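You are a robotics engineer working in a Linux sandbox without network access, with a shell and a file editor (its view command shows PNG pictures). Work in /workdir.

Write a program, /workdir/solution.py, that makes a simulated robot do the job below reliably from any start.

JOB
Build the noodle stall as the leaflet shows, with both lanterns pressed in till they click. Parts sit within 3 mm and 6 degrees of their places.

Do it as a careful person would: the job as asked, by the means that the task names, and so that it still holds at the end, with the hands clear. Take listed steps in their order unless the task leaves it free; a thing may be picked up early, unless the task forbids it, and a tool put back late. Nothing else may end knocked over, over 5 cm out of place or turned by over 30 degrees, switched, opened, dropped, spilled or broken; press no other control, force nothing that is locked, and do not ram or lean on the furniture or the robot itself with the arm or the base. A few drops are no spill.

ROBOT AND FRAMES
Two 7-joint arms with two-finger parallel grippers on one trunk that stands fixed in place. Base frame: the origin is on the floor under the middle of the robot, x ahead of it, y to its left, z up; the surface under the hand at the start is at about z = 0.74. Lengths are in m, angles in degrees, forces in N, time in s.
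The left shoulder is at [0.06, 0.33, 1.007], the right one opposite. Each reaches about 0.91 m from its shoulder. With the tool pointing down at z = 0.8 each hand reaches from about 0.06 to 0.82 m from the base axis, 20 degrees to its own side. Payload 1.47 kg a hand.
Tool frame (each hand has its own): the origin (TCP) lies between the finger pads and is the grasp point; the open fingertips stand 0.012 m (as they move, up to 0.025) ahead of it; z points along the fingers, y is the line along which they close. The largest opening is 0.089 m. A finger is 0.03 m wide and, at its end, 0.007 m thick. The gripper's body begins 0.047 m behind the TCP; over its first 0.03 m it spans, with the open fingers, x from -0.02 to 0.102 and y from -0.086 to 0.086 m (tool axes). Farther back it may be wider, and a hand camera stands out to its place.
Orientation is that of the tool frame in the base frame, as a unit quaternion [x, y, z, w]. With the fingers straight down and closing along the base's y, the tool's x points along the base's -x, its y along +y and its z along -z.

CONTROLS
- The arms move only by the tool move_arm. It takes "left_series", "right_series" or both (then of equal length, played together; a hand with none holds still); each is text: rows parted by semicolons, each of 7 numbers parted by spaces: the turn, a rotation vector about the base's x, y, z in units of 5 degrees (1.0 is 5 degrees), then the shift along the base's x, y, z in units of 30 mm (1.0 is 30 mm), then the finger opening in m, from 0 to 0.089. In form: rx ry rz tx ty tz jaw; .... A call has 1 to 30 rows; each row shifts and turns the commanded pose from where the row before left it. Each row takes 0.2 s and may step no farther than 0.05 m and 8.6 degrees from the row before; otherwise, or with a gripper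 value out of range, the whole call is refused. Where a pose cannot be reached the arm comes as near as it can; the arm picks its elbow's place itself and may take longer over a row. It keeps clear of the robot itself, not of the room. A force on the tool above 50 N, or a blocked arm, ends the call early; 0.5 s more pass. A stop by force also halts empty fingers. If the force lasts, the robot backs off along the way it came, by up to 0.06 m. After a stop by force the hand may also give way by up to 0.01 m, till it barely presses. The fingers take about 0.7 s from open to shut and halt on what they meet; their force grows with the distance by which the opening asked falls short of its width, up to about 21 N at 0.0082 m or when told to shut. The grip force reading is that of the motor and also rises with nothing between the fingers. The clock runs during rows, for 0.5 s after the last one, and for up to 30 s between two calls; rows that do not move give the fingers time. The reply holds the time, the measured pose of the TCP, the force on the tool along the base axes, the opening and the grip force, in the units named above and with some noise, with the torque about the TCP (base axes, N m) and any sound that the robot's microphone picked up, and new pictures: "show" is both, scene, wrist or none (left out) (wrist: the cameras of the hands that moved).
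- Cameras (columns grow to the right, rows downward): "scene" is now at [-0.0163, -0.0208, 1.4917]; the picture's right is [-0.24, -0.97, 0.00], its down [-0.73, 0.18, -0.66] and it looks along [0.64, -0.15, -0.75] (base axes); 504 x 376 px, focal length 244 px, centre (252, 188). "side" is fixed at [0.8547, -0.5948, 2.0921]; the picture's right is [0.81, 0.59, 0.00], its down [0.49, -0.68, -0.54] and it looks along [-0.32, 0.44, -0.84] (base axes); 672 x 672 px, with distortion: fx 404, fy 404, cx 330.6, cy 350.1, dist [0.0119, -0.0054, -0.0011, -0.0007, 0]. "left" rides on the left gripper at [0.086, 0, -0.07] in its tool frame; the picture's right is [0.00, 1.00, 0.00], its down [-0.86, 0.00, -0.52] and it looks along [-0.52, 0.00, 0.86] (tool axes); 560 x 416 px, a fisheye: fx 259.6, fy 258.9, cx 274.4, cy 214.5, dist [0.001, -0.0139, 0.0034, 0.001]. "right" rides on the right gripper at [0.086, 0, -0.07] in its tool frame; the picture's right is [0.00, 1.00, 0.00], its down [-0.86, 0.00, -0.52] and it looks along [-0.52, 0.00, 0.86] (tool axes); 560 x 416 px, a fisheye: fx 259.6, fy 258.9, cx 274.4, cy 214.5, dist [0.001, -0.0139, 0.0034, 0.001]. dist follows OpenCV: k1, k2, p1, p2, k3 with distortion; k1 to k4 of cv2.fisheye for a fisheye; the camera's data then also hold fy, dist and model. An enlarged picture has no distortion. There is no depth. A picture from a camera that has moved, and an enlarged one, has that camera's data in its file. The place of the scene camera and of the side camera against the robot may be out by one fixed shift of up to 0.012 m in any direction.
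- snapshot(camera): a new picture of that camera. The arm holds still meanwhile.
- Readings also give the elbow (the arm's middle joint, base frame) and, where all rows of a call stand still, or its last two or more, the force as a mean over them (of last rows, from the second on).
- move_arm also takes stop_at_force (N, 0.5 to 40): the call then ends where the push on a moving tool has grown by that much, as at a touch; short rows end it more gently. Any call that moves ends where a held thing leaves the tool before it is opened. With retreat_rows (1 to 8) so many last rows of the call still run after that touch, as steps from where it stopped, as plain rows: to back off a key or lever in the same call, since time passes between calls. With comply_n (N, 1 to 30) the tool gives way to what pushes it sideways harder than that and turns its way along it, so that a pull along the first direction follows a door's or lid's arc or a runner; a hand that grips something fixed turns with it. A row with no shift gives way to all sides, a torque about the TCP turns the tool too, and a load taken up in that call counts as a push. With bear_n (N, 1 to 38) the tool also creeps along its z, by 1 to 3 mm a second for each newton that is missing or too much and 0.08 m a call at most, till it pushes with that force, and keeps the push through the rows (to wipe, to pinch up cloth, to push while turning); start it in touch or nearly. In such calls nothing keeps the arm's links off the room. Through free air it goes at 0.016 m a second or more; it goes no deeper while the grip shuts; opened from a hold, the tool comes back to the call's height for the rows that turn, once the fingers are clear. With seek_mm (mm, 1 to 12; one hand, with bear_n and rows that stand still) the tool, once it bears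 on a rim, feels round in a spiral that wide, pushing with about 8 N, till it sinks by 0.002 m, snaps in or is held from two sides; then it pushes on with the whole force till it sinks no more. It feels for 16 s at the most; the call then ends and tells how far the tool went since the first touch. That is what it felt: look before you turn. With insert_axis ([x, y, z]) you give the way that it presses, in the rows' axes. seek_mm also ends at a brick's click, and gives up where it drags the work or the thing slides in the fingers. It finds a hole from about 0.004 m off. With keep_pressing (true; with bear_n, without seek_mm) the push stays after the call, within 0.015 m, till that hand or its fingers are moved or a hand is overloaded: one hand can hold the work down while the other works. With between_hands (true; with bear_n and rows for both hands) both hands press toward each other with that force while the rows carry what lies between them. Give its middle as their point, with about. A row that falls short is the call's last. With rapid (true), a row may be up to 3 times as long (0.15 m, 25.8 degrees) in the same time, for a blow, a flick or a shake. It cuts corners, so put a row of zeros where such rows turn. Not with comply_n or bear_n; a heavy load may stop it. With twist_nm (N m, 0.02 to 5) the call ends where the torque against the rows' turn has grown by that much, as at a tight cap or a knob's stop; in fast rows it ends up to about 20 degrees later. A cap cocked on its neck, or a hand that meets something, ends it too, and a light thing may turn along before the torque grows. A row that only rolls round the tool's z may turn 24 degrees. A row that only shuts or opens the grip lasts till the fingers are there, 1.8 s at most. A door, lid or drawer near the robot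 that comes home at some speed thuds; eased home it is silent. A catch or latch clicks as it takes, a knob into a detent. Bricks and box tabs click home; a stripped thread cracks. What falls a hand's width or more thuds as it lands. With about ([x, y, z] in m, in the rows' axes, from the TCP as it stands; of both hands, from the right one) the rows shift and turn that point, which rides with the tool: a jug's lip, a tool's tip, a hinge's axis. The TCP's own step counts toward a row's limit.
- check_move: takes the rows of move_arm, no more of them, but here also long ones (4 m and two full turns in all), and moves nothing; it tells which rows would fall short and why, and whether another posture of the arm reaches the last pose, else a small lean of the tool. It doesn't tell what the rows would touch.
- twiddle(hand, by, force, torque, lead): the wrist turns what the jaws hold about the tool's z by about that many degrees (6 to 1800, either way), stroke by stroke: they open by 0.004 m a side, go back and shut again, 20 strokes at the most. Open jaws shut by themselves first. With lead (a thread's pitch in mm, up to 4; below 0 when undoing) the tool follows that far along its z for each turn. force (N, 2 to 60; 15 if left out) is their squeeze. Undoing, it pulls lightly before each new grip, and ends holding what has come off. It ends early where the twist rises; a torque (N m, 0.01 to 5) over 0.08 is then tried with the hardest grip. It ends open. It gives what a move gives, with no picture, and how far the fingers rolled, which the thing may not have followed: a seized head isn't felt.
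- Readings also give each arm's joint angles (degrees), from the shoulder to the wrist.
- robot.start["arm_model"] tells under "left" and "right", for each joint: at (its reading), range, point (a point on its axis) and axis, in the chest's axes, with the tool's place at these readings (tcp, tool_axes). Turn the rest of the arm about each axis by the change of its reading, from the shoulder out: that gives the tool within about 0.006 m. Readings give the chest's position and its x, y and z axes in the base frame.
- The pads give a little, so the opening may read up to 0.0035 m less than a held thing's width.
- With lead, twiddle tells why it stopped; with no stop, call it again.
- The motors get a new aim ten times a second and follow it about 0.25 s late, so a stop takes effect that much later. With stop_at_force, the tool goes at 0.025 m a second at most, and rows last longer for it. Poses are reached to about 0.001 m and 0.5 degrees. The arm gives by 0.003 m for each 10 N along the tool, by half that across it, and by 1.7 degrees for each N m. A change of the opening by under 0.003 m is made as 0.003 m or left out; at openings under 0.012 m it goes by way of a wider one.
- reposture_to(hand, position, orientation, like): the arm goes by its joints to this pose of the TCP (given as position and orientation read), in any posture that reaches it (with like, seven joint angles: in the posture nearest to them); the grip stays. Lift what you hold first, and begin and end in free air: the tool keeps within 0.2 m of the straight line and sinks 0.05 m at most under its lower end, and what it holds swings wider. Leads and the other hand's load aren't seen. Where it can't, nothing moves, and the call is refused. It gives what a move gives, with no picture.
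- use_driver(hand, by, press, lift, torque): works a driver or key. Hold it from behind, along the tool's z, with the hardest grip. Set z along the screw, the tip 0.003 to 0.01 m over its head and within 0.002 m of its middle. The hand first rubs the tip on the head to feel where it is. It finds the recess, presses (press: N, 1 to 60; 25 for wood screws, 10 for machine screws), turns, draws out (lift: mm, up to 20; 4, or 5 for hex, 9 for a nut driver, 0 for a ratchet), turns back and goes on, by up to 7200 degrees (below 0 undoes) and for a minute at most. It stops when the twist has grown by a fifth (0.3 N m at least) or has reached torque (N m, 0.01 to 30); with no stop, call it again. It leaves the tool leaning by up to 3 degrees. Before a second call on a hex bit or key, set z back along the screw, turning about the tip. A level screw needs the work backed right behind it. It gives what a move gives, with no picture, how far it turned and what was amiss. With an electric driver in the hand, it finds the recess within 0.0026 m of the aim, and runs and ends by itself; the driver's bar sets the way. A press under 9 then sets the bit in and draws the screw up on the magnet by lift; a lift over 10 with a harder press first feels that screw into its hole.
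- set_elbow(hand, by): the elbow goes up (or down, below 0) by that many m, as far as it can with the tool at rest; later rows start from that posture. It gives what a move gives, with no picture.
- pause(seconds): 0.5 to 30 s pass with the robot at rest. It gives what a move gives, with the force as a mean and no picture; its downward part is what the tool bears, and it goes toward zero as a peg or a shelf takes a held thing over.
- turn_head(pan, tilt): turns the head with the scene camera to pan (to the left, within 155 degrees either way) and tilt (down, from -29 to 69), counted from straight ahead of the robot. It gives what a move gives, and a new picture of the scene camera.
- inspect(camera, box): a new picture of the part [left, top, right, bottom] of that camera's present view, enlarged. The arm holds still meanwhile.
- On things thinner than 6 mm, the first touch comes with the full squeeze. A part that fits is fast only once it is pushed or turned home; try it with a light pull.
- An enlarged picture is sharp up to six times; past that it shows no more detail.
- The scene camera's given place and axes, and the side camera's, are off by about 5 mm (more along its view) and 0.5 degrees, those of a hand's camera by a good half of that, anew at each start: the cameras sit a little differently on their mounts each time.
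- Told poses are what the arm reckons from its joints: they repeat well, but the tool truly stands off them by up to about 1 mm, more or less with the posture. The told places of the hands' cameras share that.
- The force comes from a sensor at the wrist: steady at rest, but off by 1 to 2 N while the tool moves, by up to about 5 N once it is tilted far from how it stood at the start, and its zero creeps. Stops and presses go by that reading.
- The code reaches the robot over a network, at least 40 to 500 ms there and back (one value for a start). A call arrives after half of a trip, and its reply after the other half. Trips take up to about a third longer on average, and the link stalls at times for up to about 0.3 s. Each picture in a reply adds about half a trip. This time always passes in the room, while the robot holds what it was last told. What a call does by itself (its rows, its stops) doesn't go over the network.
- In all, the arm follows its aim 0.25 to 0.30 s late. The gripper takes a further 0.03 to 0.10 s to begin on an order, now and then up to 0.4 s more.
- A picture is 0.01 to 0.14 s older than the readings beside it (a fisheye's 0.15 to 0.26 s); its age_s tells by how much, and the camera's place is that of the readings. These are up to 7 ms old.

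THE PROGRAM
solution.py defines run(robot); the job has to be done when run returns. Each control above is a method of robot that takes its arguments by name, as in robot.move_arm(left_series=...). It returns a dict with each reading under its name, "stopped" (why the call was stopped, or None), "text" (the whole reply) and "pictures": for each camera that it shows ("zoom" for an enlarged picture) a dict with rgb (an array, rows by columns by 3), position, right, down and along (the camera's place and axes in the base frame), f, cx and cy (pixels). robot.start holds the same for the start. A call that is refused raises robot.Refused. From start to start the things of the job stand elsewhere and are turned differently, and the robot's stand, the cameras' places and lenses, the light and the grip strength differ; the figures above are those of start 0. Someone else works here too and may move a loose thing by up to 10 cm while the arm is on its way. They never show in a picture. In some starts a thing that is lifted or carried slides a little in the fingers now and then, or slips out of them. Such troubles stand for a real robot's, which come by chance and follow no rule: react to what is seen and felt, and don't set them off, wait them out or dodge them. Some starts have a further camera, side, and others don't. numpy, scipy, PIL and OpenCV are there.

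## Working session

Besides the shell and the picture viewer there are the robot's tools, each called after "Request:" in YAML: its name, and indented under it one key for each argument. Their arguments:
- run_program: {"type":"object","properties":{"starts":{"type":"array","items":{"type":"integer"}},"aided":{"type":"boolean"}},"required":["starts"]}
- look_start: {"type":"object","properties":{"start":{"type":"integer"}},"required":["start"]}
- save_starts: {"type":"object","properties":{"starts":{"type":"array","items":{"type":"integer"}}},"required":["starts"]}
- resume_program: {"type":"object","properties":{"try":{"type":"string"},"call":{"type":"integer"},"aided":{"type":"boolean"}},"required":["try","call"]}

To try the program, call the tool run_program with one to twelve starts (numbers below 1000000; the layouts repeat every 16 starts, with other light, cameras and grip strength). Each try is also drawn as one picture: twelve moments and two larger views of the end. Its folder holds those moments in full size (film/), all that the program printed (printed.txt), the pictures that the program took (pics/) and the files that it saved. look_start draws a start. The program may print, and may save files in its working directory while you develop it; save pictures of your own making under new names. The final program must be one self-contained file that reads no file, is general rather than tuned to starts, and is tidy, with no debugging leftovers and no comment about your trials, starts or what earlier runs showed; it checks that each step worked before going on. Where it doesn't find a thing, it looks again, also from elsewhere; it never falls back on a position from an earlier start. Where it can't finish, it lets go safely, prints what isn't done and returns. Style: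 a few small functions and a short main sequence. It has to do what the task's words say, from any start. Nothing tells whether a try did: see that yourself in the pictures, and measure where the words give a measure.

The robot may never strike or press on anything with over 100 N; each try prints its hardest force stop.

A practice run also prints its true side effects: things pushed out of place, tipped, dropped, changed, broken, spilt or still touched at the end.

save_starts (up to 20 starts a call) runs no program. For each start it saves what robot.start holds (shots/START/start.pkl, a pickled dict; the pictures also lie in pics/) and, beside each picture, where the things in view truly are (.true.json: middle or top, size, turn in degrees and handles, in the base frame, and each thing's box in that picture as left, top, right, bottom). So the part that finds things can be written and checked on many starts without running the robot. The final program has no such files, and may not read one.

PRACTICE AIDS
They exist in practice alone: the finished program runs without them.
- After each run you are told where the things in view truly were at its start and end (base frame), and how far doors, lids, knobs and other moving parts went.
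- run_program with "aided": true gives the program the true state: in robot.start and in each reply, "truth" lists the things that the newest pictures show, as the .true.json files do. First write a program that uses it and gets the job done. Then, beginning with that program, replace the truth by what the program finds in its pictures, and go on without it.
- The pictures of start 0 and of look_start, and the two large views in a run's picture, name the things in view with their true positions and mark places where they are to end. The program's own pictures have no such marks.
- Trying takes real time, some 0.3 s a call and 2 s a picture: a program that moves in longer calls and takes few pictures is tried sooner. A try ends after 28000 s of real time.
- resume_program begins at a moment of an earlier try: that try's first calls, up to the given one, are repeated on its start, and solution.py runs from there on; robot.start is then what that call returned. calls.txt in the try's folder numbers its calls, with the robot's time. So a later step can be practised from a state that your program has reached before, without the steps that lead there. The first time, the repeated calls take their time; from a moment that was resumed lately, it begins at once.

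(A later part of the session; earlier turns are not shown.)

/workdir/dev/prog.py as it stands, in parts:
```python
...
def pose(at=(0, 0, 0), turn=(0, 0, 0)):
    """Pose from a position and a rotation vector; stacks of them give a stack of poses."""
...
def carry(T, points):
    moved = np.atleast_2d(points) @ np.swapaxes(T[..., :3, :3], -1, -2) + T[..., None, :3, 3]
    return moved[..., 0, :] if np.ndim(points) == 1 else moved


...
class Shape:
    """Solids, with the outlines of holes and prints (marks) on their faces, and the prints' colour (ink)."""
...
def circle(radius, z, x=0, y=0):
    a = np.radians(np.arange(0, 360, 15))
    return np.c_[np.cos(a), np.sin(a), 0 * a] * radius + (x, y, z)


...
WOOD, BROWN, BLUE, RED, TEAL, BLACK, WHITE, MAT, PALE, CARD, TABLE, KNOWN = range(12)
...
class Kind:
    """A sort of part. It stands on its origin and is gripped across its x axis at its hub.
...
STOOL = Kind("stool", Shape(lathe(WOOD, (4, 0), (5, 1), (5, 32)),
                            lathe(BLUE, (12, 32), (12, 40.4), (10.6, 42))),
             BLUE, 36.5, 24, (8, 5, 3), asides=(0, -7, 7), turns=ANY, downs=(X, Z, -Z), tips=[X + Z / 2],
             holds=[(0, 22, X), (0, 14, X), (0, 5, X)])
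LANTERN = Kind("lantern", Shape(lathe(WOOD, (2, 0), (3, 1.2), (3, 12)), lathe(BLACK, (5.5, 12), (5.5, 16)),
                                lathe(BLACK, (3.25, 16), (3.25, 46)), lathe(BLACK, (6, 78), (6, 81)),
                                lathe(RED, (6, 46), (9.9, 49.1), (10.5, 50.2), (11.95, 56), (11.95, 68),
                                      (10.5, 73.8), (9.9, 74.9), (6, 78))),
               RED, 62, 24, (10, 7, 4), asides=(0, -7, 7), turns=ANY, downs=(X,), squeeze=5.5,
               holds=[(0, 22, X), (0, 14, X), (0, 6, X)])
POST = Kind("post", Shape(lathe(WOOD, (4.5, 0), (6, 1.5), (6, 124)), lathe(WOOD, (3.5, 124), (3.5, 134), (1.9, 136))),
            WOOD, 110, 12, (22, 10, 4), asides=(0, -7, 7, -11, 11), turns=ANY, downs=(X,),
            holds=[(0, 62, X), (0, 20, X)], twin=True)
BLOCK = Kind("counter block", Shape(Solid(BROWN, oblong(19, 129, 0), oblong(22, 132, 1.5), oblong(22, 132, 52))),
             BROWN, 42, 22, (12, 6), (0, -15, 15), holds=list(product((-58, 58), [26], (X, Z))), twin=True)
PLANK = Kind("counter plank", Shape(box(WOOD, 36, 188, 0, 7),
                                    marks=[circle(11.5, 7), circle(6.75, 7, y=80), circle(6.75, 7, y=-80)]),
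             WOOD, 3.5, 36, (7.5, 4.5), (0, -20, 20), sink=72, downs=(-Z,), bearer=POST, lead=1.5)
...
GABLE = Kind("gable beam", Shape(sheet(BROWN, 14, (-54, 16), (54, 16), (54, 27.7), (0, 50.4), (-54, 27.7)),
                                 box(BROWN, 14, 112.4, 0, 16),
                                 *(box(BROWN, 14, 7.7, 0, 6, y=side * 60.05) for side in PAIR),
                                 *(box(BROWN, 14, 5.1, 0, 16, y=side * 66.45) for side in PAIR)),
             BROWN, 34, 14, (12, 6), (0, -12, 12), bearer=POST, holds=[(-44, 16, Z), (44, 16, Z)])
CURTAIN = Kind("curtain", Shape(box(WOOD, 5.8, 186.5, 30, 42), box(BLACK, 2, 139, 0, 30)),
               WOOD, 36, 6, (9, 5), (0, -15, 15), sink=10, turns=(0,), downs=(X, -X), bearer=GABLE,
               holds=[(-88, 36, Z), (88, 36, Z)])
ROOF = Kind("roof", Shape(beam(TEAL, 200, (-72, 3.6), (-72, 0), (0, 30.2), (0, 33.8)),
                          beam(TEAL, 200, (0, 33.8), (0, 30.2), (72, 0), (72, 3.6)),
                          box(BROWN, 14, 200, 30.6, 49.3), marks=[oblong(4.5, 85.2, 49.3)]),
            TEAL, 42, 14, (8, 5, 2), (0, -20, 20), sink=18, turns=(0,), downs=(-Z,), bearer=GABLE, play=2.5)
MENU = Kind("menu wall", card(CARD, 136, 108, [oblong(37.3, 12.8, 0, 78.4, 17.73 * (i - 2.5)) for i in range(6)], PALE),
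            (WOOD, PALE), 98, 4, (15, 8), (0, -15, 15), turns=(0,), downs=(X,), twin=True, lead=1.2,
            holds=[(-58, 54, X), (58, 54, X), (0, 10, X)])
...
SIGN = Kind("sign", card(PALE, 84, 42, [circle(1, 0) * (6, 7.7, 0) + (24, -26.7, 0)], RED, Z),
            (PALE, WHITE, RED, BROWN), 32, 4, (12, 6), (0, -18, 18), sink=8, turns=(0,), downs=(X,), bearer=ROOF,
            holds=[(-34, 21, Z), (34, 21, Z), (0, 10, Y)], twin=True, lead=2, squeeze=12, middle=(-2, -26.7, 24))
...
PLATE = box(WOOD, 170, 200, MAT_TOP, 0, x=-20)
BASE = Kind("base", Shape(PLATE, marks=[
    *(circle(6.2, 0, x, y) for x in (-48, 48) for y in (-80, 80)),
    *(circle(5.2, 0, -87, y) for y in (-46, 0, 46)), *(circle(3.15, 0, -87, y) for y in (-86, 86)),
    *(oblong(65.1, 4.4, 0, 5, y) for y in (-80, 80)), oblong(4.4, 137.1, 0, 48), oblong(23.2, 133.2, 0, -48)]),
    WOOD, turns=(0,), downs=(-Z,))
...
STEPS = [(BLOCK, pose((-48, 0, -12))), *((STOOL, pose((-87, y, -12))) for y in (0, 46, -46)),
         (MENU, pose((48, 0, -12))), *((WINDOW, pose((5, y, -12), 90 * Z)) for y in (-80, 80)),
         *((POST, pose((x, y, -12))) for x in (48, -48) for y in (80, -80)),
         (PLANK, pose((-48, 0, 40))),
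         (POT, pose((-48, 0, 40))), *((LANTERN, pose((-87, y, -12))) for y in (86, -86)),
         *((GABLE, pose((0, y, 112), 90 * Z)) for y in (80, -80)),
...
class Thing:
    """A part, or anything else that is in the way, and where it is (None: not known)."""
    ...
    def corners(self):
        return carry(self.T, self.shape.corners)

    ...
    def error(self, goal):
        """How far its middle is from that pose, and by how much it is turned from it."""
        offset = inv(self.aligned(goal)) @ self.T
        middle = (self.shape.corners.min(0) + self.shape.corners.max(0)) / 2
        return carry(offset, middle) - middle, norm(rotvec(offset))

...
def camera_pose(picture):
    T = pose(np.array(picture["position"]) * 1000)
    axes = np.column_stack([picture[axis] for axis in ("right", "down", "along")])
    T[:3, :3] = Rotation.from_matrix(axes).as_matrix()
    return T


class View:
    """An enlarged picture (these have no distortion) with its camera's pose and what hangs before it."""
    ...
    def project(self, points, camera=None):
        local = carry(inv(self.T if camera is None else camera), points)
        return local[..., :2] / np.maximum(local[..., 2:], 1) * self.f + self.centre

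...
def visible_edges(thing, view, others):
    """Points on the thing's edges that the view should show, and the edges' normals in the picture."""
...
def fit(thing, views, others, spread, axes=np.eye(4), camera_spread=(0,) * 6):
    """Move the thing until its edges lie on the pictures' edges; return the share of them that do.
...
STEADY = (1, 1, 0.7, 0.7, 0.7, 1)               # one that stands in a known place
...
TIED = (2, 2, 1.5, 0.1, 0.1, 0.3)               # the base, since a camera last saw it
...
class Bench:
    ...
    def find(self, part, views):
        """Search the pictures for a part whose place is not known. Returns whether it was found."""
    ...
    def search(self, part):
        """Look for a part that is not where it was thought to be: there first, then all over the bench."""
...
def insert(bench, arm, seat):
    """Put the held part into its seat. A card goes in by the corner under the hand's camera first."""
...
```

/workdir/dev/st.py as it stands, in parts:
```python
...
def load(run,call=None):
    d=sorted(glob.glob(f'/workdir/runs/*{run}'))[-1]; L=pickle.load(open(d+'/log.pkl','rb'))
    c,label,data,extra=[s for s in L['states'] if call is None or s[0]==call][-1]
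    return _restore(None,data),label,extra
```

View /workdir/dev/m125.png

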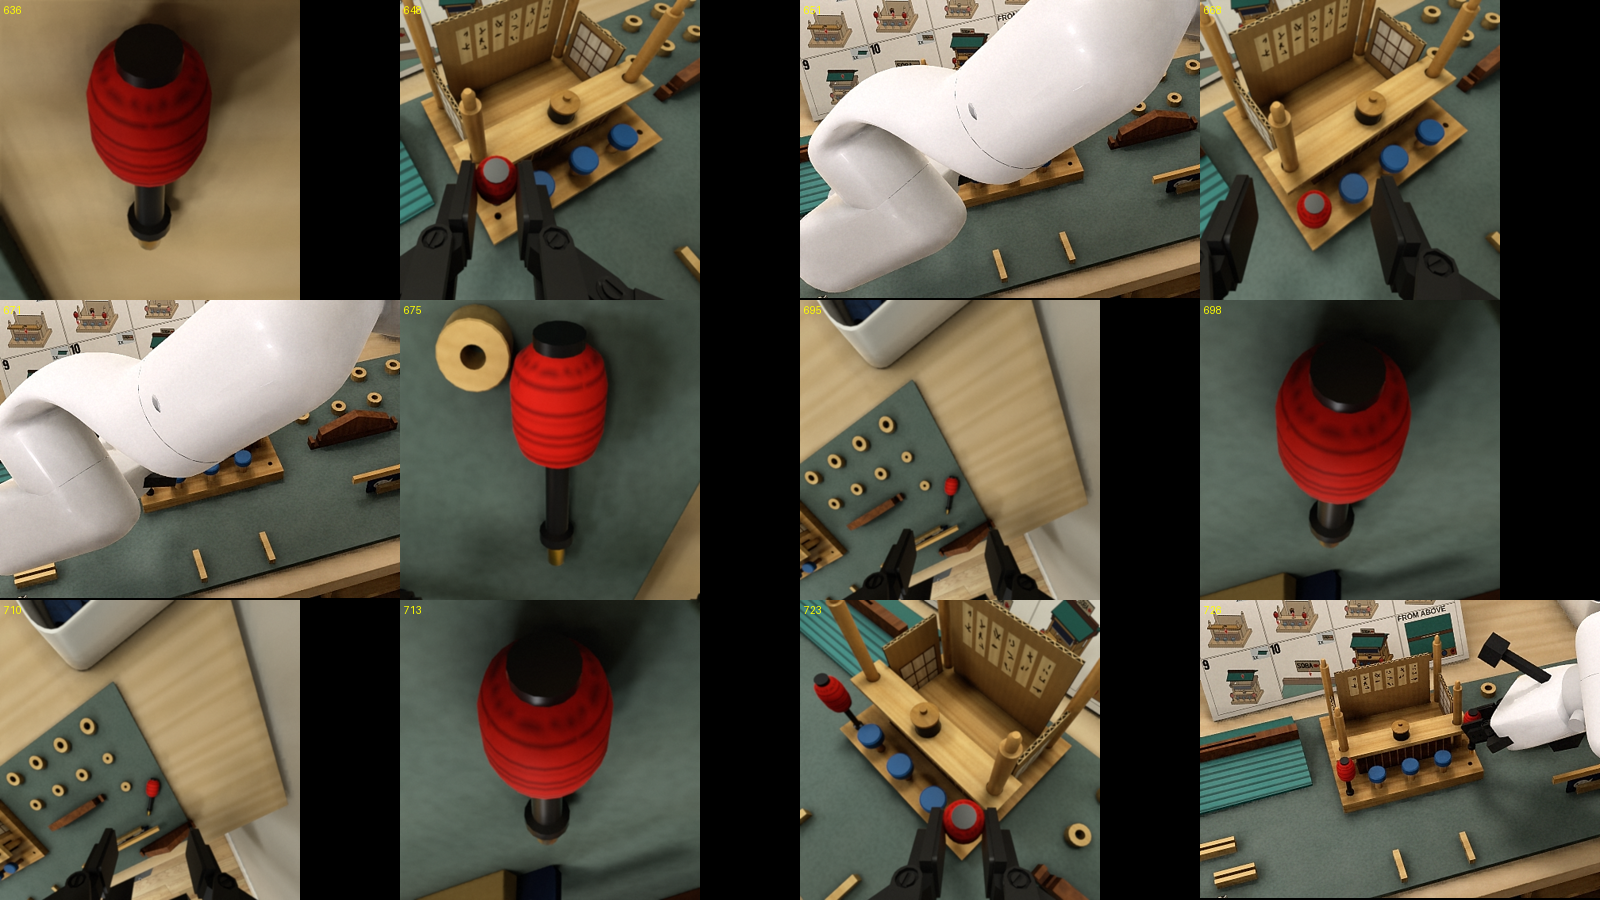

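```bash
cd /workdir/runs/054_start125; python3 - <<'E'
import re,json,glob
calls=[l.split() for l in open('calls.txt') if l[0].isdigit()]
s=''
for c in calls:
    if 1293<float(c[1]):
        s+=f"{c[0]}:{c[3][0:2]}@{float(c[1]):.1f} "
print(s)
for f in sorted(glob.glob('pics/*_zoom.json'),key=lambda f:int(re.search(r'(\d+)_',f).group(1))):
    n=int(re.search(r'(\d+)_',f).group(1))
    if n>845:
        j=json.load(open(f))
        if j['position'][2]<1.45: print(n,[round(x,2) for x in j['position']],end='; ')
E
```

```text
792:mo@1293.4 793:in@1293.5 794:in@1293.7 795:in@1294.2 796:in@1294.5 797:mo@1297.0 798:mo@1299.1 799:mo@1300.5 800:mo@1301.8 801:in@1302.0 802:in@1302.2 803:in@1302.6 804:in@1302.9 805:ch@1305.2 806:mo@1308.9 807:in@1309.0 808:mo@1310.5 809:mo@1311.5 810:mo@1313.1 811:mo@1314.2 812:mo@1317.7 813:mo@1320.2 814:mo@1321.3 815:mo@1323.5 816:ch@1324.7 817:ch@1324.9 818:ch@1325.0 819:ch@1325.2 820:ch@1325.3 821:ch@1325.5 822:ch@1325.6 823:mo@1328.5 824:mo@1330.7 825:se@1333.8 826:ch@1334.7 827:mo@1337.8 828:se@1340.8 829:mo@1341.8 830:mo@1346.5 831:mo@1349.8 832:mo@1350.9 833:mo@1353.0 834:mo@1354.8 835:mo@1356.0 836:se@1367.2 837:ch@1368.1 838:mo@1371.8 839:in@1371.9 840:ch@1376.3 841:mo@1382.7 842:se@1384.0 843:in@1384.2 844:mo@1385.6 845:mo@1387.7 846:mo@1390.2 847:mo@1391.3 848:mo@1393.6 849:ch@1394.9 850:ch@1395.0 851:ch@1395.1 852:ch@1395.3 853:ch@1395.4 854:ch@1395.6 855:ch@1395.7 856:mo@1397.8 857:mo@1399.4 858:mo@1400.3 859:se@1401.9 860:ch@1403.0 861:mo@1406.2 862:mo@1407.2 863:mo@1409.1 864:mo@1412.3 865:mo@1413.3 866:mo@1415.4 867:mo@1416.9 868:mo@1418.2 869:ch@1427.5 870:mo@1430.4 871:in@1430.5 872:ch@1436.6 873:mo@1443.3 874:mo@1445.9 875:se@1447.1 876:ch@1448.2 877:mo@1455.1 878:in@1455.2 879:mo@1456.6 880:mo@1458.7 881:mo@1461.2 882:mo@1462.2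 883:mo@1464.5 884:ch@1465.4 885:mo@1470.7 886:in@1470.8 887:in@1471.0 888:in@1471.4 889:in@1471.8 890:mo@1474.1 891:mo@1475.6 892:mo@1476.7 893:mo@1477.7 894:mo@1478.8 895:mo@1479.9 896:mo@1486.5 897:in@1486.7 898:in@1486.9 899:in@1487.2 900:in@1487.5 901:mo@1490.2 902:mo@1492.3 903:mo@1493.7 904:mo@1495.0 905:in@1495.2 906:in@1495.4 907:in@1495.7 908:in@1496.0 909:ch@1497.3 910:mo@1504.0 911:mo@1505.9 912:se@1507.0 913:ch@1507.9 914:mo@1515.0 915:mo@1519.4 916:se@1520.5 917:in@1520.7 918:mo@1522.6 919:mo@1524.7 920:mo@1527.2 921:mo@1528.5 922:mo@1530.7 923:ch@1531.9 924:mo@1537.2 925:in@1537.3 926:in@1537.5 927:in@1537.8 928:in@1538.0 929:mo@1542.2 930:mo@1544.5 931:mo@1545.6 932:mo@1546.7 933:mo@1547.8 934:mo@1548.9 935:mo@1553.4 936:in@1553.5 937:in@1553.8 938:in@1554.0 939:in@1554.3 940:mo@1556.3 941:mo@1558.3 942:mo@1559.7 943:mo@1561.0 944:in@1561.1 945:in@1561.4 946:in@1561.6 947:in@1562.0 948:mo@1564.4 949:ch@1565.4 950:mo@1572.2 951:mo@1574.9 
851 [0.57, -0.24, 0.98]; 852 [0.57, -0.24, 0.98]; 853 [0.23, 0.62, 1.07]; 859 [0.57, -0.24, 1.02]; 860 [0.57, -0.24, 1.02]; 861 [0.23, 0.62, 1.07]; 865 [0.65, -0.02, 0.94]; 898 [0.63, 0.06, 1.05]; 902 [0.65, 0.14, 0.94]; 930 [0.65, 0.07, 1.05]; 938 [0.65, 0.21, 0.87]; 946 [0.63, -0.02, 1.01]; 947 [0.63, -0.02, 1.01]; 948 [0.22, -0.61, 1.07]; 957 [0.63, -0.02, 0.98]; 958 [0.63, -0.02, 0.98]; 959 [0.22, -0.61, 1.07]; 965 [0.63, -0.02, 1.02]; 966 [0.63, -0.02, 1.02]; 967 [0.22, -0.61, 1.07]; 978 [0.42, 0.23, 0.91]; 986 [0.63, -0.07, 1.09]; 987 [0.63, -0.07, 1.09]; 988 [0.23, 0.61, 1.07]; 997 [0.62, -0.07, 1.06]; 998 [0.62, -0.07, 1.06]; 999 [0.23, 0.61, 1.07]; 1005 [0.63, -0.07, 1.1]; 1006 [0.63, -0.07, 1.1]; 1007 [0.23, 0.61, 1.07]; 
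```

```bash
cd /workdir/dev; cat > endfit.py <<'E'
import sys,glob,re,json
from PIL import Image
from prog import *
C={116:(625.8,-156.5),117:(475,-207),118:(575,-157),119:(625.3,-105.3),120:(625,-106.5),121:(574.5,-107),122:(474.5,-207),123:(573.3,-207.8),124:(574.5,-157.3),125:(625,-157),126:(524.5,-107),127:(625,-57)}
for n,(x,y) in C.items():
    fs=sorted(glob.glob(f'/workdir/runs/054_start{n}/pics/*_zoom.png'),key=lambda f:int(re.search(r'(\d+)_zoom',f).group(1)))[-2:]
    B=pose((x,y,767)); parts=[Thing(k,B@g) for k,g in STEPS]; views=[]; sup=[]
    for f in fs:
        p=json.load(open(f[:-3]+'json')); p['rgb']=np.array(Image.open(f).convert('RGB')); v=View(p,camera_pose(p))
        seen=Thing(BASE,B); fit(seen,[v],parts,(8,8,6,.1,.1,1.5))
        for _ in range(2): s=fit(seen,[v],[Thing(t.kind,seen.T@inv(B)@t.T) for t in parts],TIED)
        v.T=B@inv(seen.T)@v.T; views.append(v); sup.append(s)
    out=[]
    for t in parts:
        if t.kind in (LANTERN,ROOF,SIGN,GABLE,MENU):
            G=t.T; s=Thing(t.kind,G); rest=[o for o in parts if o is not t]+[Thing(BASE,B)]
            for sp in ((2,2,2,1.5,1.5,1.5),STEADY): q=fit(s,views,rest,sp)
            e,a=s.error(G); out.append(f"{t.kind.name[:4]} {norm(e):.1f}mm z{e[2]:+.1f} {a:.1f}d ({q:.2f})")
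    print(n,np.round(sup,2),' | '.join(out),flush=True)
E
nohup python3 endfit.py > endfit.txt 2>&1 &
cat > /workdir/solution.py <<'E'
def run(robot):
    print(robot.start["stopped"])
    print(robot.start["text"][:1500])
    print(robot.snapshot(camera="scene")["text"][:100])
    robot.snapshot(camera="right")
E
```

```text
(no output)
```

Request:
resume_program:
  try: "054_start125"
  call: 823

```text
start 125: the program ran to its end; ended at 1329 s after 2 calls; force stops 0; side effects: stall roof is still touched; picture: runs/055_start125/film.png
truly, at the start (base frame, m): stall post middle [0.68, -0.322, 0.817], turned -90.0 degrees; stall post middle [0.68, -0.382, 0.817], turned -90.0 degrees; stall post middle [0.68, -0.442, 0.817], turned -90.0 degrees; stall post middle [0.68, -0.502, 0.817], turned -90.0 degrees; peg stool middle [0.62, -0.322, 0.77], turned -90.0 degrees; peg stool middle [0.845, -0.473, 0.761], turned -86.0 degrees; peg stool middle [0.489, -0.573, 0.77], turned -162.0 degrees; menu wall middle [0.51, 0.143, 0.803], turned -90.0 degrees; window wall middle [0.462, 0.193, 0.788], turned -90.0 degrees; window wall middle [0.462, 0.093, 0.788], turned -90.0 degrees; counter block middle [0.594, -0.282, 0.775], turned -179.0 degrees; counter plank middle [0.415, -0.152, 0.762], turned -90.0 degrees; noodle pot middle [0.429, -0.365, 0.764], turned -146.0 degrees; gable beam middle [0.565, -0.382, 0.774], turned 0.0 degrees; gable beam middle [0.417, -0.517, 0.774], turned 4.0 degrees; shop curtain middle [0.462, -0.427, 0.77], turned -90.0 degrees
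truly, at the end (base frame, m): stall post middle [0.577, -0.076, 0.823], turned -59.0 degrees; stall post middle [0.673, -0.237, 0.823], turned -76.0 degrees; stall post middle [0.673, -0.077, 0.823], turned -60.0 degrees; stall post middle [0.577, -0.237, 0.823], turned -59.0 degrees; peg stool middle [0.538, -0.11, 0.776], turned -153.0 degrees; peg stool middle [0.538, -0.203, 0.776], turned 152.0 degrees; peg stool middle [0.538, -0.156, 0.776], turned -120.0 degrees; menu wall middle [0.673, -0.156, 0.809], turned -90.0 degrees; window wall middle [0.629, -0.077, 0.794], turned 180.0 degrees; window wall middle [0.63, -0.237, 0.794], turned -180.0 degrees; counter block middle [0.577, -0.157, 0.781], turned -90.0 degrees; counter plank middle [0.578, -0.156, 0.81], turned -90.0 degrees; noodle pot middle [0.578, -0.156, 0.822], turned -89.0 degrees; gable beam middle [0.626, -0.076, 0.904], turned -90.0 degrees; gable beam middle [0.626, -0.237, 0.904], turned 90.0 degrees; shop curtain middle [0.566, -0.157, 0.876], turned -90.0 degrees
None
clock: 1328.5
left_position: [0.2748, 0.5212, 1.0378]
left_orientation: [0.513, 0.84, -0.092, 0.148]
left_contact_force: [-0.3, -0.7, 0.0]
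left_wrist_torque: [0.11, -0.01, 0.0]
left_gripper_width: 0.088
left_gripper_force: 0.1
left_joint angles: [-12.5, -39.0, -32.9, 134.8, -0.3, 83.6, 78.8]
left_elbow: [-0.0931, 0.3252, 1.2621]
right_position: [0.625, 0.0491, 0.9969]
right_orientation: [0.714, -0.693, -0.081, -0.052]
right_contact_force: [0.0, 0.4, -0.8]
right_wrist_torque: [-0.05, 0.0, 0.01]
right_gripper_width: 0.0139
right_gripper_force: 28.1
right_joint angles: [30.5, 73.1, 10.9, -3.7, -0.1, 107.0, 121.7]
right_elbow: [0.3091, -0.171, 1.0431]
right hand out of reach, approached as far as the arm can: row 11 (row 11: joint 4 at its end (1 is at the shoulder); short by 0.014 m and 0.0 degrees)
right joints allow a turn about the tool's z of: [50.0, -290.0]
chest position: [0.0, 0.0001, 1.0069]
chest axes: [[1.0, 0.0, 0.0], [0.0, 1.0, 0.0], [0.0, 0.0, 1.0]]
head pan, tilt: [-17.9, 50.4]
taken
```

```bash
cp /workdir/dev/final_054.py /workdir/solution.py; md5sum /workdir/solution.py; cat /workdir/dev/endfit.txt; ls /workdir/runs | tail -2; ls /workdir/runs/055*/pics
```

```text
b0e7b8c2dfd02f85e6eb5a662cbca22b  /workdir/solution.py
116 [0.92 0.93] menu 0.8mm z+0.5 0.5d (0.94) | lant 0.9mm z+0.7 0.3d (0.90) | lant 1.3mm z+1.1 0.6d (0.90) | gabl 1.8mm z+0.7 0.7d (0.90) | gabl 1.5mm z+0.6 0.6d (0.73) | roof 2.1mm z+0.7 0.3d (0.90) | sign 2.4mm z+0.5 0.4d (0.76)
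117 [0.96 0.81] menu 0.7mm z+0.4 0.6d (0.92) | lant 1.1mm z+0.8 0.2d (0.89) | lant 0.8mm z+0.7 0.5d (0.92) | gabl 0.8mm z-0.0 1.0d (0.85) | gabl 1.1mm z+0.3 0.3d (0.87) | roof 2.1mm z+0.3 0.1d (0.92) | sign 2.6mm z-0.7 0.6d (0.75)
118 [0.95 0.91] menu 1.1mm z+0.8 0.7d (0.95) | lant 0.4mm z+0.4 0.1d (0.89) | lant 0.8mm z+0.8 0.4d (0.92) | gabl 0.8mm z+0.3 1.3d (0.93) | gabl 0.6mm z+0.3 0.4d (0.80) | roof 0.5mm z+0.4 0.3d (0.90) | sign 0.5mm z-0.1 0.5d (0.70)
119 [0.91 0.85] menu 2.6mm z+1.1 2.7d (0.91) | lant 0.6mm z+0.5 0.3d (0.92) | lant 4.7mm z+2.0 0.2d (0.93) | gabl 0.7mm z+0.5 0.2d (0.82) | gabl 1.3mm z+0.6 0.4d (0.75) | roof 1.3mm z+0.5 0.3d (0.63) | sign 3.1mm z+0.0 0.7d (0.73)
120 [0.92 0.96] menu 1.0mm z+0.7 0.7d (0.86) | lant 0.7mm z+0.6 0.3d (0.90) | lant 1.0mm z+0.9 0.5d (0.90) | gabl 1.2mm z+0.6 0.9d (0.89) | gabl 1.2mm z+0.4 0.5d (0.84) | roof 1.2mm z+0.8 0.2d (0.89) | sign 0.6mm z+0.3 0.5d (0.72)
121 [0.94 0.96] menu 0.9mm z+0.6 0.6d (0.94) | lant 0.5mm z+0.3 0.6d (0.91) | lant 1.6mm z+1.3 0.2d (0.96) | gabl 1.2mm z+0.3 0.6d (0.77) | gabl 1.1mm z+0.7 0.4d (0.77) | roof 1.3mm z+0.7 0.1d (0.83) | sign 0.5mm z+0.0 0.3d (0.72)
122 [0.96 0.82] menu 0.8mm z+0.4 0.7d (0.92) | lant 0.4mm z+0.4 0.1d (0.89) | lant 0.8mm z+0.8 0.5d (0.90) | gabl 1.0mm z-0.0 1.0d (0.74) | gabl 1.0mm z+0.5 0.3d (0.73) | roof 1.1mm z+0.3 0.2d (0.86) | sign 1.6mm z-0.3 0.5d (0.72)
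123 [0.95 0.82] menu 1.2mm z+0.7 0.8d (0.82) | lant 0.4mm z+0.4 0.4d (0.89) | lant 1.2mm z+1.1 0.2d (0.91) | gabl 0.7mm z+0.5 1.0d (0.86) | gabl 1.3mm z+0.7 0.5d (0.80) | roof 0.9mm z+0.9 0.3d (0.88) | sign 1.2mm z+0.9 1.2d (0.74)
124 [0.9  0.97] menu 1.2mm z+1.1 1.1d (0.87) | lant 0.4mm z+0.4 0.3d (0.82) | lant 1.1mm z+1.1 0.3d (0.80) | gabl 0.8mm z+0.7 0.4d (0.88) | gabl 1.3mm z+0.7 0.6d (0.75) | roof 0.9mm z+0.7 0.2d (0.91) | sign 0.7mm z+0.5 0.8d (0.77)
125 [0.92 0.98] menu 0.8mm z+0.4 0.5d (0.94) | lant 0.5mm z+0.0 0.2d (0.92) | lant 0.7mm z+0.7 0.1d (0.89) | gabl 1.3mm z+0.2 0.3d (0.85) | gabl 1.3mm z+0.4 0.5d (0.77) | roof 0.7mm z+0.3 0.4d (0.89) | sign 0.9mm z-0.1 0.5d (0.83)
126 [0.94 0.64] menu 2.6mm z+0.9 2.1d (0.95) | lant 1.5mm z+1.0 0.4d (0.69) | lant 1.1mm z+0.7 0.8d (0.62) | gabl 2.0mm z-0.4 0.8d (0.63) | gabl 0.9mm z+0.4 0.3d (0.39) | roof 1.7mm z-0.1 0.3d (0.64) | sign 2.4mm z-0.7 0.2d (0.60)
127 [0.92 0.67] menu 1.0mm z+0.7 0.4d (0.95) | lant 0.4mm z+0.4 0.7d (0.76) | lant 1.0mm z+1.0 0.4d (0.74) | gabl 1.3mm z+0.6 0.7d (0.72) | gabl 1.6mm z+0.5 0.8d (0.68) | roof 1.2mm z+0.7 0.4d (0.61) | sign 1.8mm z+0.6 0.6d (0.69)
054_start127
055_start125
883_scene.json
883_scene.png
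884_right.json
884_right.png
```

```bash
cd /workdir/dev; cat > endfit2.py <<'E'
import sys,glob,re,json,copy
from PIL import Image
from prog import *
C={116:(625.8,-156.5),117:(475,-207),118:(575,-157),119:(625.3,-105.3),120:(625,-106.5),121:(574.5,-107),122:(474.5,-207),123:(573.3,-207.8),124:(574.5,-157.3),125:(625,-157),126:(524.5,-107),127:(625,-57)}
def moved(s,T):
    c=copy.copy(s); c.corners=carry(T,s.corners); e=s.edges.copy()
    e[:,:2]=carry(T,e[:,:2].reshape(-1,3)).reshape(-1,2,3); e[:,2:]=e[:,2:]@T[:3,:3].T; c.edges=e
    c.hull=ConvexHull(c.corners); c.planes=np.unique(c.hull.equations.round(5),axis=0); c.centre=c.corners.mean(0); return c
FIXED=(POST,PLANK,STOOL,BLOCK,GABLE,CURTAIN)
REF=Kind('ref',Shape(PLATE,*(moved(s,g) for k,g in STEPS if k in FIXED for s in k.shape.solids)),WOOD,hub=50,turns=(0,),downs=(-Z,))
def view(f):
    p=json.load(open(f[:-3]+'json')); p['rgb']=np.array(Image.open(f).convert('RGB')); return View(p,camera_pose(p))
def pics(n): return sorted(glob.glob(f'/workdir/runs/054_start{n}/pics/*_zoom.png'),key=lambda f:int(re.search(r'(\d+)_zoom',f).group(1)))
if __name__=='__main__':
  for n in map(int,sys.argv[1:]):
    fs=pics(n); B=pose((*C[n],767)); parts=[Thing(k,B@g) for k,g in STEPS]; views=[]; sup=[]
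    for f in fs[-2:]:
        v=view(f); seen=Thing(REF,B)
        for sp in ((8,8,6,.5,.5,1.5),(4,4,4,.8,.8,.8),(4,4,4,.8,.8,.8),(3,3,3,.8,.8,.8)):
            s=fit(seen,[v],[Thing(t.kind,seen.T@inv(B)@t.T) for t in parts if t.kind not in FIXED],sp)
        v.T=B@inv(seen.T)@v.T; views.append(v); sup.append(s)
    out=[]
    for t in parts:
        if t.kind in (LANTERN,ROOF,SIGN,MENU):
            G=t.T; s=Thing(t.kind,G); rest=[o for o in parts if o is not t]+[Thing(BASE,B)]
            for sp in ((2,2,2,1.5,1.5,1.5),STEADY): q=fit(s,views,rest,sp)
            e,a=s.error(G); out.append(f"{t.kind.name[:4]} {norm(e):.1f}{np.round(e,1).tolist() if norm(e)>1.5 else ''} {a:.1f}d ({q:.2f})")
    print(n,np.round(sup,2),' | '.join(out),flush=True)
E
python3 endfit2.py 116 117 118 119 120 121 > a.txt & python3 endfit2.py 122 123 124 125 126 127 > b.txt; wait; cat a.txt b.txt
python3 - <<'E'
from endfit2 import *
for f in pics(119)[-140:]:
    j=json.load(open(f[:-3]+'json')); p=j['position']
    if p[2]<1.03 and p[0]<0.56 and abs(p[1]+.105)<.2: print(f.split('/')[-1][:-9],[round(x,3) for x in p],end='; ')
E
```

```text
116 [0.88 0.93] menu 0.6 0.6d (0.92) | lant 0.8 0.4d (0.90) | lant 0.4 0.2d (0.90) | roof 0.5 0.4d (0.91) | sign 0.7 1.6d (0.76)
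117 [0.9  0.87] menu 0.8 0.8d (0.93) | lant 0.2 0.4d (0.90) | lant 0.2 0.3d (0.92) | roof 0.2 0.4d (0.91) | sign 0.7 0.6d (0.78)
118 [0.93 0.88] menu 1.1 0.6d (0.95) | lant 0.3 0.3d (0.92) | lant 0.4 0.4d (0.93) | roof 0.9 0.3d (0.91) | sign 1.1 0.5d (0.75)
119 [0.9  0.89] menu 2.2[1.9, 0.8, 0.6] 2.4d (0.92) | lant 0.2 0.5d (0.92) | lant 0.5 0.3d (0.91) | roof 0.8 0.5d (0.88) | sign 1.6[-0.5, 1.1, -1.0] 0.7d (0.83)
120 [0.88 0.95] menu 1.0 0.6d (0.86) | lant 0.6 0.3d (0.90) | lant 0.4 0.9d (0.90) | roof 0.7 0.5d (0.90) | sign 0.9 0.6d (0.74)
121 [0.89 0.89] menu 0.7 0.5d (0.93) | lant 0.2 0.5d (0.92) | lant 0.3 0.3d (0.93) | roof 0.4 0.4d (0.91) | sign 1.0 0.5d (0.78)
122 [0.86 0.85] menu 0.9 0.9d (0.93) | lant 0.2 0.3d (0.88) | lant 0.3 0.7d (0.90) | roof 0.3 0.4d (0.87) | sign 1.4 1.1d (0.72)
123 [0.87 0.86] menu 0.8 1.4d (0.90) | lant 0.4 0.7d (0.88) | lant 0.7 0.4d (0.88) | roof 0.7 0.4d (0.88) | sign 1.3 1.1d (0.81)
124 [0.85 0.91] menu 0.8 0.7d (0.85) | lant 0.6 0.6d (0.82) | lant 0.4 0.5d (0.83) | roof 1.2 0.3d (0.91) | sign 0.9 0.7d (0.77)
125 [0.89 0.93] menu 0.6 0.6d (0.93) | lant 0.6 0.3d (0.92) | lant 0.2 0.5d (0.89) | roof 0.5 0.4d (0.90) | sign 1.0 0.6d (0.84)
126 [0.87 0.93] menu 2.4[1.9, 0.9, 1.2] 1.8d (0.94) | lant 0.4 0.6d (0.88) | lant 0.5 0.3d (0.91) | roof 1.0 0.4d (0.89) | sign 0.7 0.9d (0.71)
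127 [0.87 0.62] menu 0.9 0.9d (0.95) | lant 0.3 0.7d (0.69) | lant 0.7 0.2d (0.73) | roof 4.6[-1.8, 4.3, 0.5] 0.3d (0.74) | sign 1.3 1.0d (0.62)
758 [0.505, -0.0, 0.967]; 759 [0.505, -0.0, 0.967]; 779 [0.504, 0.001, 0.981]; 780 [0.504, 0.001, 0.981]; 814 [0.443, 0.028, 0.935]; 826 [0.414, -0.225, 0.845]; 827 [0.414, -0.225, 0.844]; 847 [0.412, -0.223, 0.848]; 848 [0.412, -0.223, 0.848]; 
```

```bash
cd /workdir/dev; cat > endfit3.py <<'E'
from endfit2 import *
def check(n,f,kinds,upto,goal_filter=lambda t:True):
    B=pose((*C[n],767)); steps=STEPS[:upto]; parts=[Thing(k,B@g) for k,g in steps]
    ref=Kind('ref',Shape(PLATE,*(moved(s,g) for k,g in steps if k in FIXED for s in k.shape.solids)),WOOD,hub=50,turns=(0,),downs=(-Z,))
    best=None
    for d in [(0,0,0),(5,0,0),(-5,0,0),(0,5,0),(0,-5,0)]:
        v=view(f); seen=Thing(ref,pose(d)@B)
        for sp in ((5,5,4,.5,.5,1),(3,3,3,.6,.6,.6),(3,3,3,.6,.6,.6)):
            s=fit(seen,[v],[Thing(t.kind,seen.T@inv(B)@t.T) for t in parts if t.kind not in FIXED],sp)
        v.T=B@inv(seen.T)@v.T
        if best is None or s>best[0]: best=(s,v)
    return best,parts,B
def report(n,fs,kinds,upto):
    got=[check(n,f,kinds,upto) for f in fs]; views=[g[0][1] for g in got]; parts,B=got[0][1:]
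    out=[]
    for t in parts:
        if t.kind in kinds:
            G=t.T; s=Thing(t.kind,G); rest=[o for o in parts if o is not t]+[Thing(BASE,B)]
            for sp in ((2,2,2,1.5,1.5,1.5),STEADY): q=fit(s,views,rest,sp)
            e,a=s.error(G); out.append(f"{t.kind.name[:4]} {np.round(e,1).tolist()} {a:.1f}d ({q:.2f})")
    print(n,[f.split('/')[-1][:-9] for f in fs],[round(g[0][0],2) for g in got],' | '.join(out),flush=True)
    ims=[]
    for v in views:
        im=v.rgb.astype(np.uint8).copy()
        for t in parts+[Thing(BASE,B)]:
            p=visible_edges(t,v,[o for o in parts if o is not t])[0]
            for x,y in v.project(p): cv2.circle(im,(round(x),round(y)),1,(255,255,0) if t.kind in kinds else (0,255,255),-1)
        ims.append(Image.fromarray(im))
    return ims
f=pics(127); P='/workdir/runs/054_start119/pics/%d_zoom.png'
ims=report(127,f[-2:],(ROOF,SIGN),20)
report(127,f[-2:-1],(ROOF,SIGN),20)
g=pics(119); print([x.split('/')[-1][:-9] for x in g if 826<=int(re.search(r'(\d+)_zoom',x).group(1))<=852])
ims+=report(119,[P%847,P%849],(LANTERN,),15)
sheet=Image.new('RGB',(1400,1200))
for i,im in enumerate(ims): im.thumbnail((700,600)); sheet.paste(im,(i%2*700,i//2*600))
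sheet.save('ov.png')
E
python3 -c "
from prog import *; print(len(STEPS),[k.name for k,_ in STEPS][12:])"; python3 endfit3.py
```

```text
20 ['pot', 'lantern', 'lantern', 'gable beam', 'gable beam', 'curtain', 'roof', 'sign']
127 ['986', '987'] [np.float64(0.87), np.float64(0.87)] roof [-0.2, 0.9, -0.1] 0.3d (0.88) | sign [0.0, 0.7, -0.4] 1.0d (0.78)
127 ['986'] [np.float64(0.87)] roof [-1.6, 3.8, 0.4] 0.3d (0.86) | sign [0.5, -0.0, -0.5] 0.9d (0.71)
['826', '827', '828', '829', '847', '848', '849', '850']
119 ['847', '849'] [np.float64(0.91), np.float64(0.72)] lant [0.5, 0.2, -0.5] 1.1d (0.67) | lant [-0.2, 0.0, -0.4] 0.2d (0.90)
```

View /workdir/dev/ov.png

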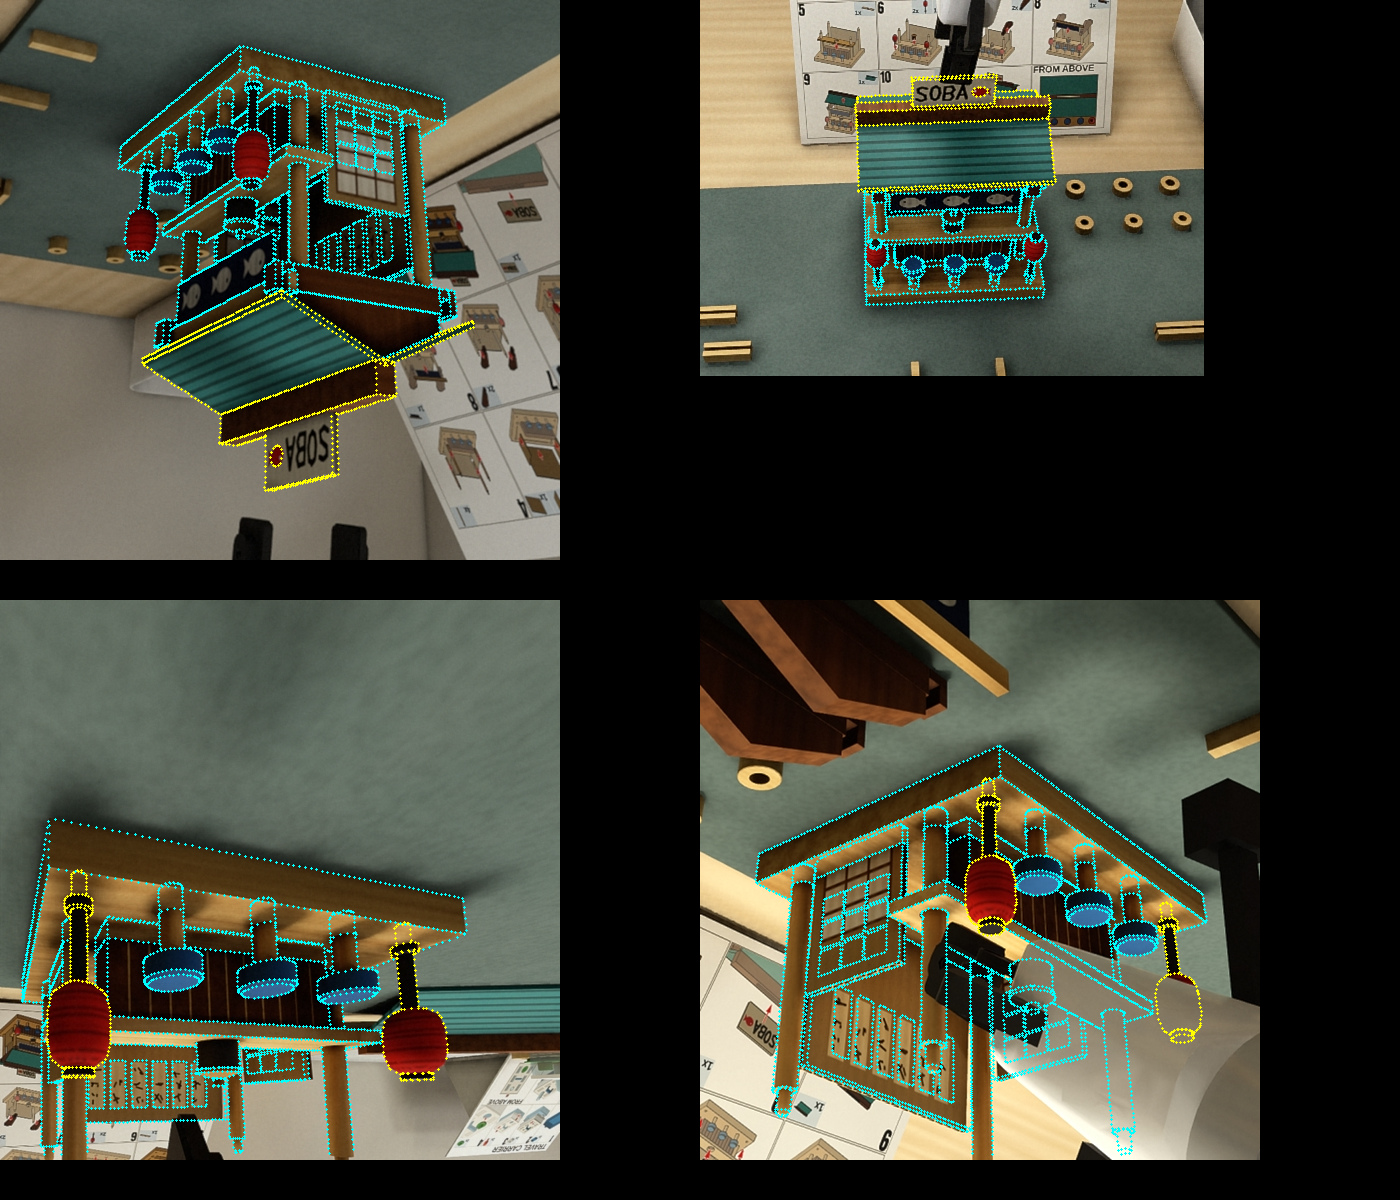

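```bash
cd /workdir; cmp solution.py runs/054_start127/solution.py && echo "solution.py = the file that was tried"; python3 - <<'E'
import pickle,glob,sys
sys.path.insert(0,'/workdir/dev')
for d in sorted(glob.glob('/workdir/runs/053_start*')):
    L=pickle.load(open(d+'/log.pkl','rb'))
    txt=[str(x) for k,v in L.items() if k not in('states','fits') for x in (v if isinstance(v,(list,tuple)) else [v])]
    hits=[t for t in txt if 'click' in t or 'snap' in t]
    print(d[-3:],list(L.keys()) if d.endswith('104') else '',len(hits),[h[max(0,h.find('snap')-30):h.find('snap')+40] for h in hits[:1]] if d.endswith('104') else '')
E
grep -c -E "click|snap" runs/053_start1*/printed.txt | tr '\n' ' '; ls runs/053_start104
```

```text
solution.py = the file that was tried
104 ['views', 'fits', 'finds', 'states', 'end'] 0 []
105  0 
106  0 
107  0 
108  0 
109  0 
110  0 
111  0 
112  0 
113  0 
114  0 
115  0 
runs/053_start104/printed.txt:0 runs/053_start105/printed.txt:0 runs/053_start106/printed.txt:0 runs/053_start107/printed.txt:0 runs/053_start108/printed.txt:0 runs/053_start109/printed.txt:0 runs/053_start110/printed.txt:0 runs/053_start111/printed.txt:0 runs/053_start112/printed.txt:0 runs/053_start113/printed.txt:0 runs/053_start114/printed.txt:0 runs/053_start115/printed.txt:0 calls.txt
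debug.txt
film
film.png
log.pkl
pics
printed.txt
solution.py
```

```bash
cd /workdir/runs; grep -c -i -E "click|snap" 053_start1*/debug.txt | tr '\n' ' '; echo; grep -i -E "click|snap" 053_start104/debug.txt | cut -c1-300
```

```text
053_start104/debug.txt:2 053_start105/debug.txt:2 053_start106/debug.txt:2 053_start107/debug.txt:2 053_start108/debug.txt:2 053_start109/debug.txt:2 053_start110/debug.txt:2 053_start111/debug.txt:2 053_start112/debug.txt:2 053_start113/debug.txt:2 053_start114/debug.txt:2 053_start115/debug.txt:2 
[1041|612]     !  | heard: snap
[1134|657]     !  | heard: snap
```

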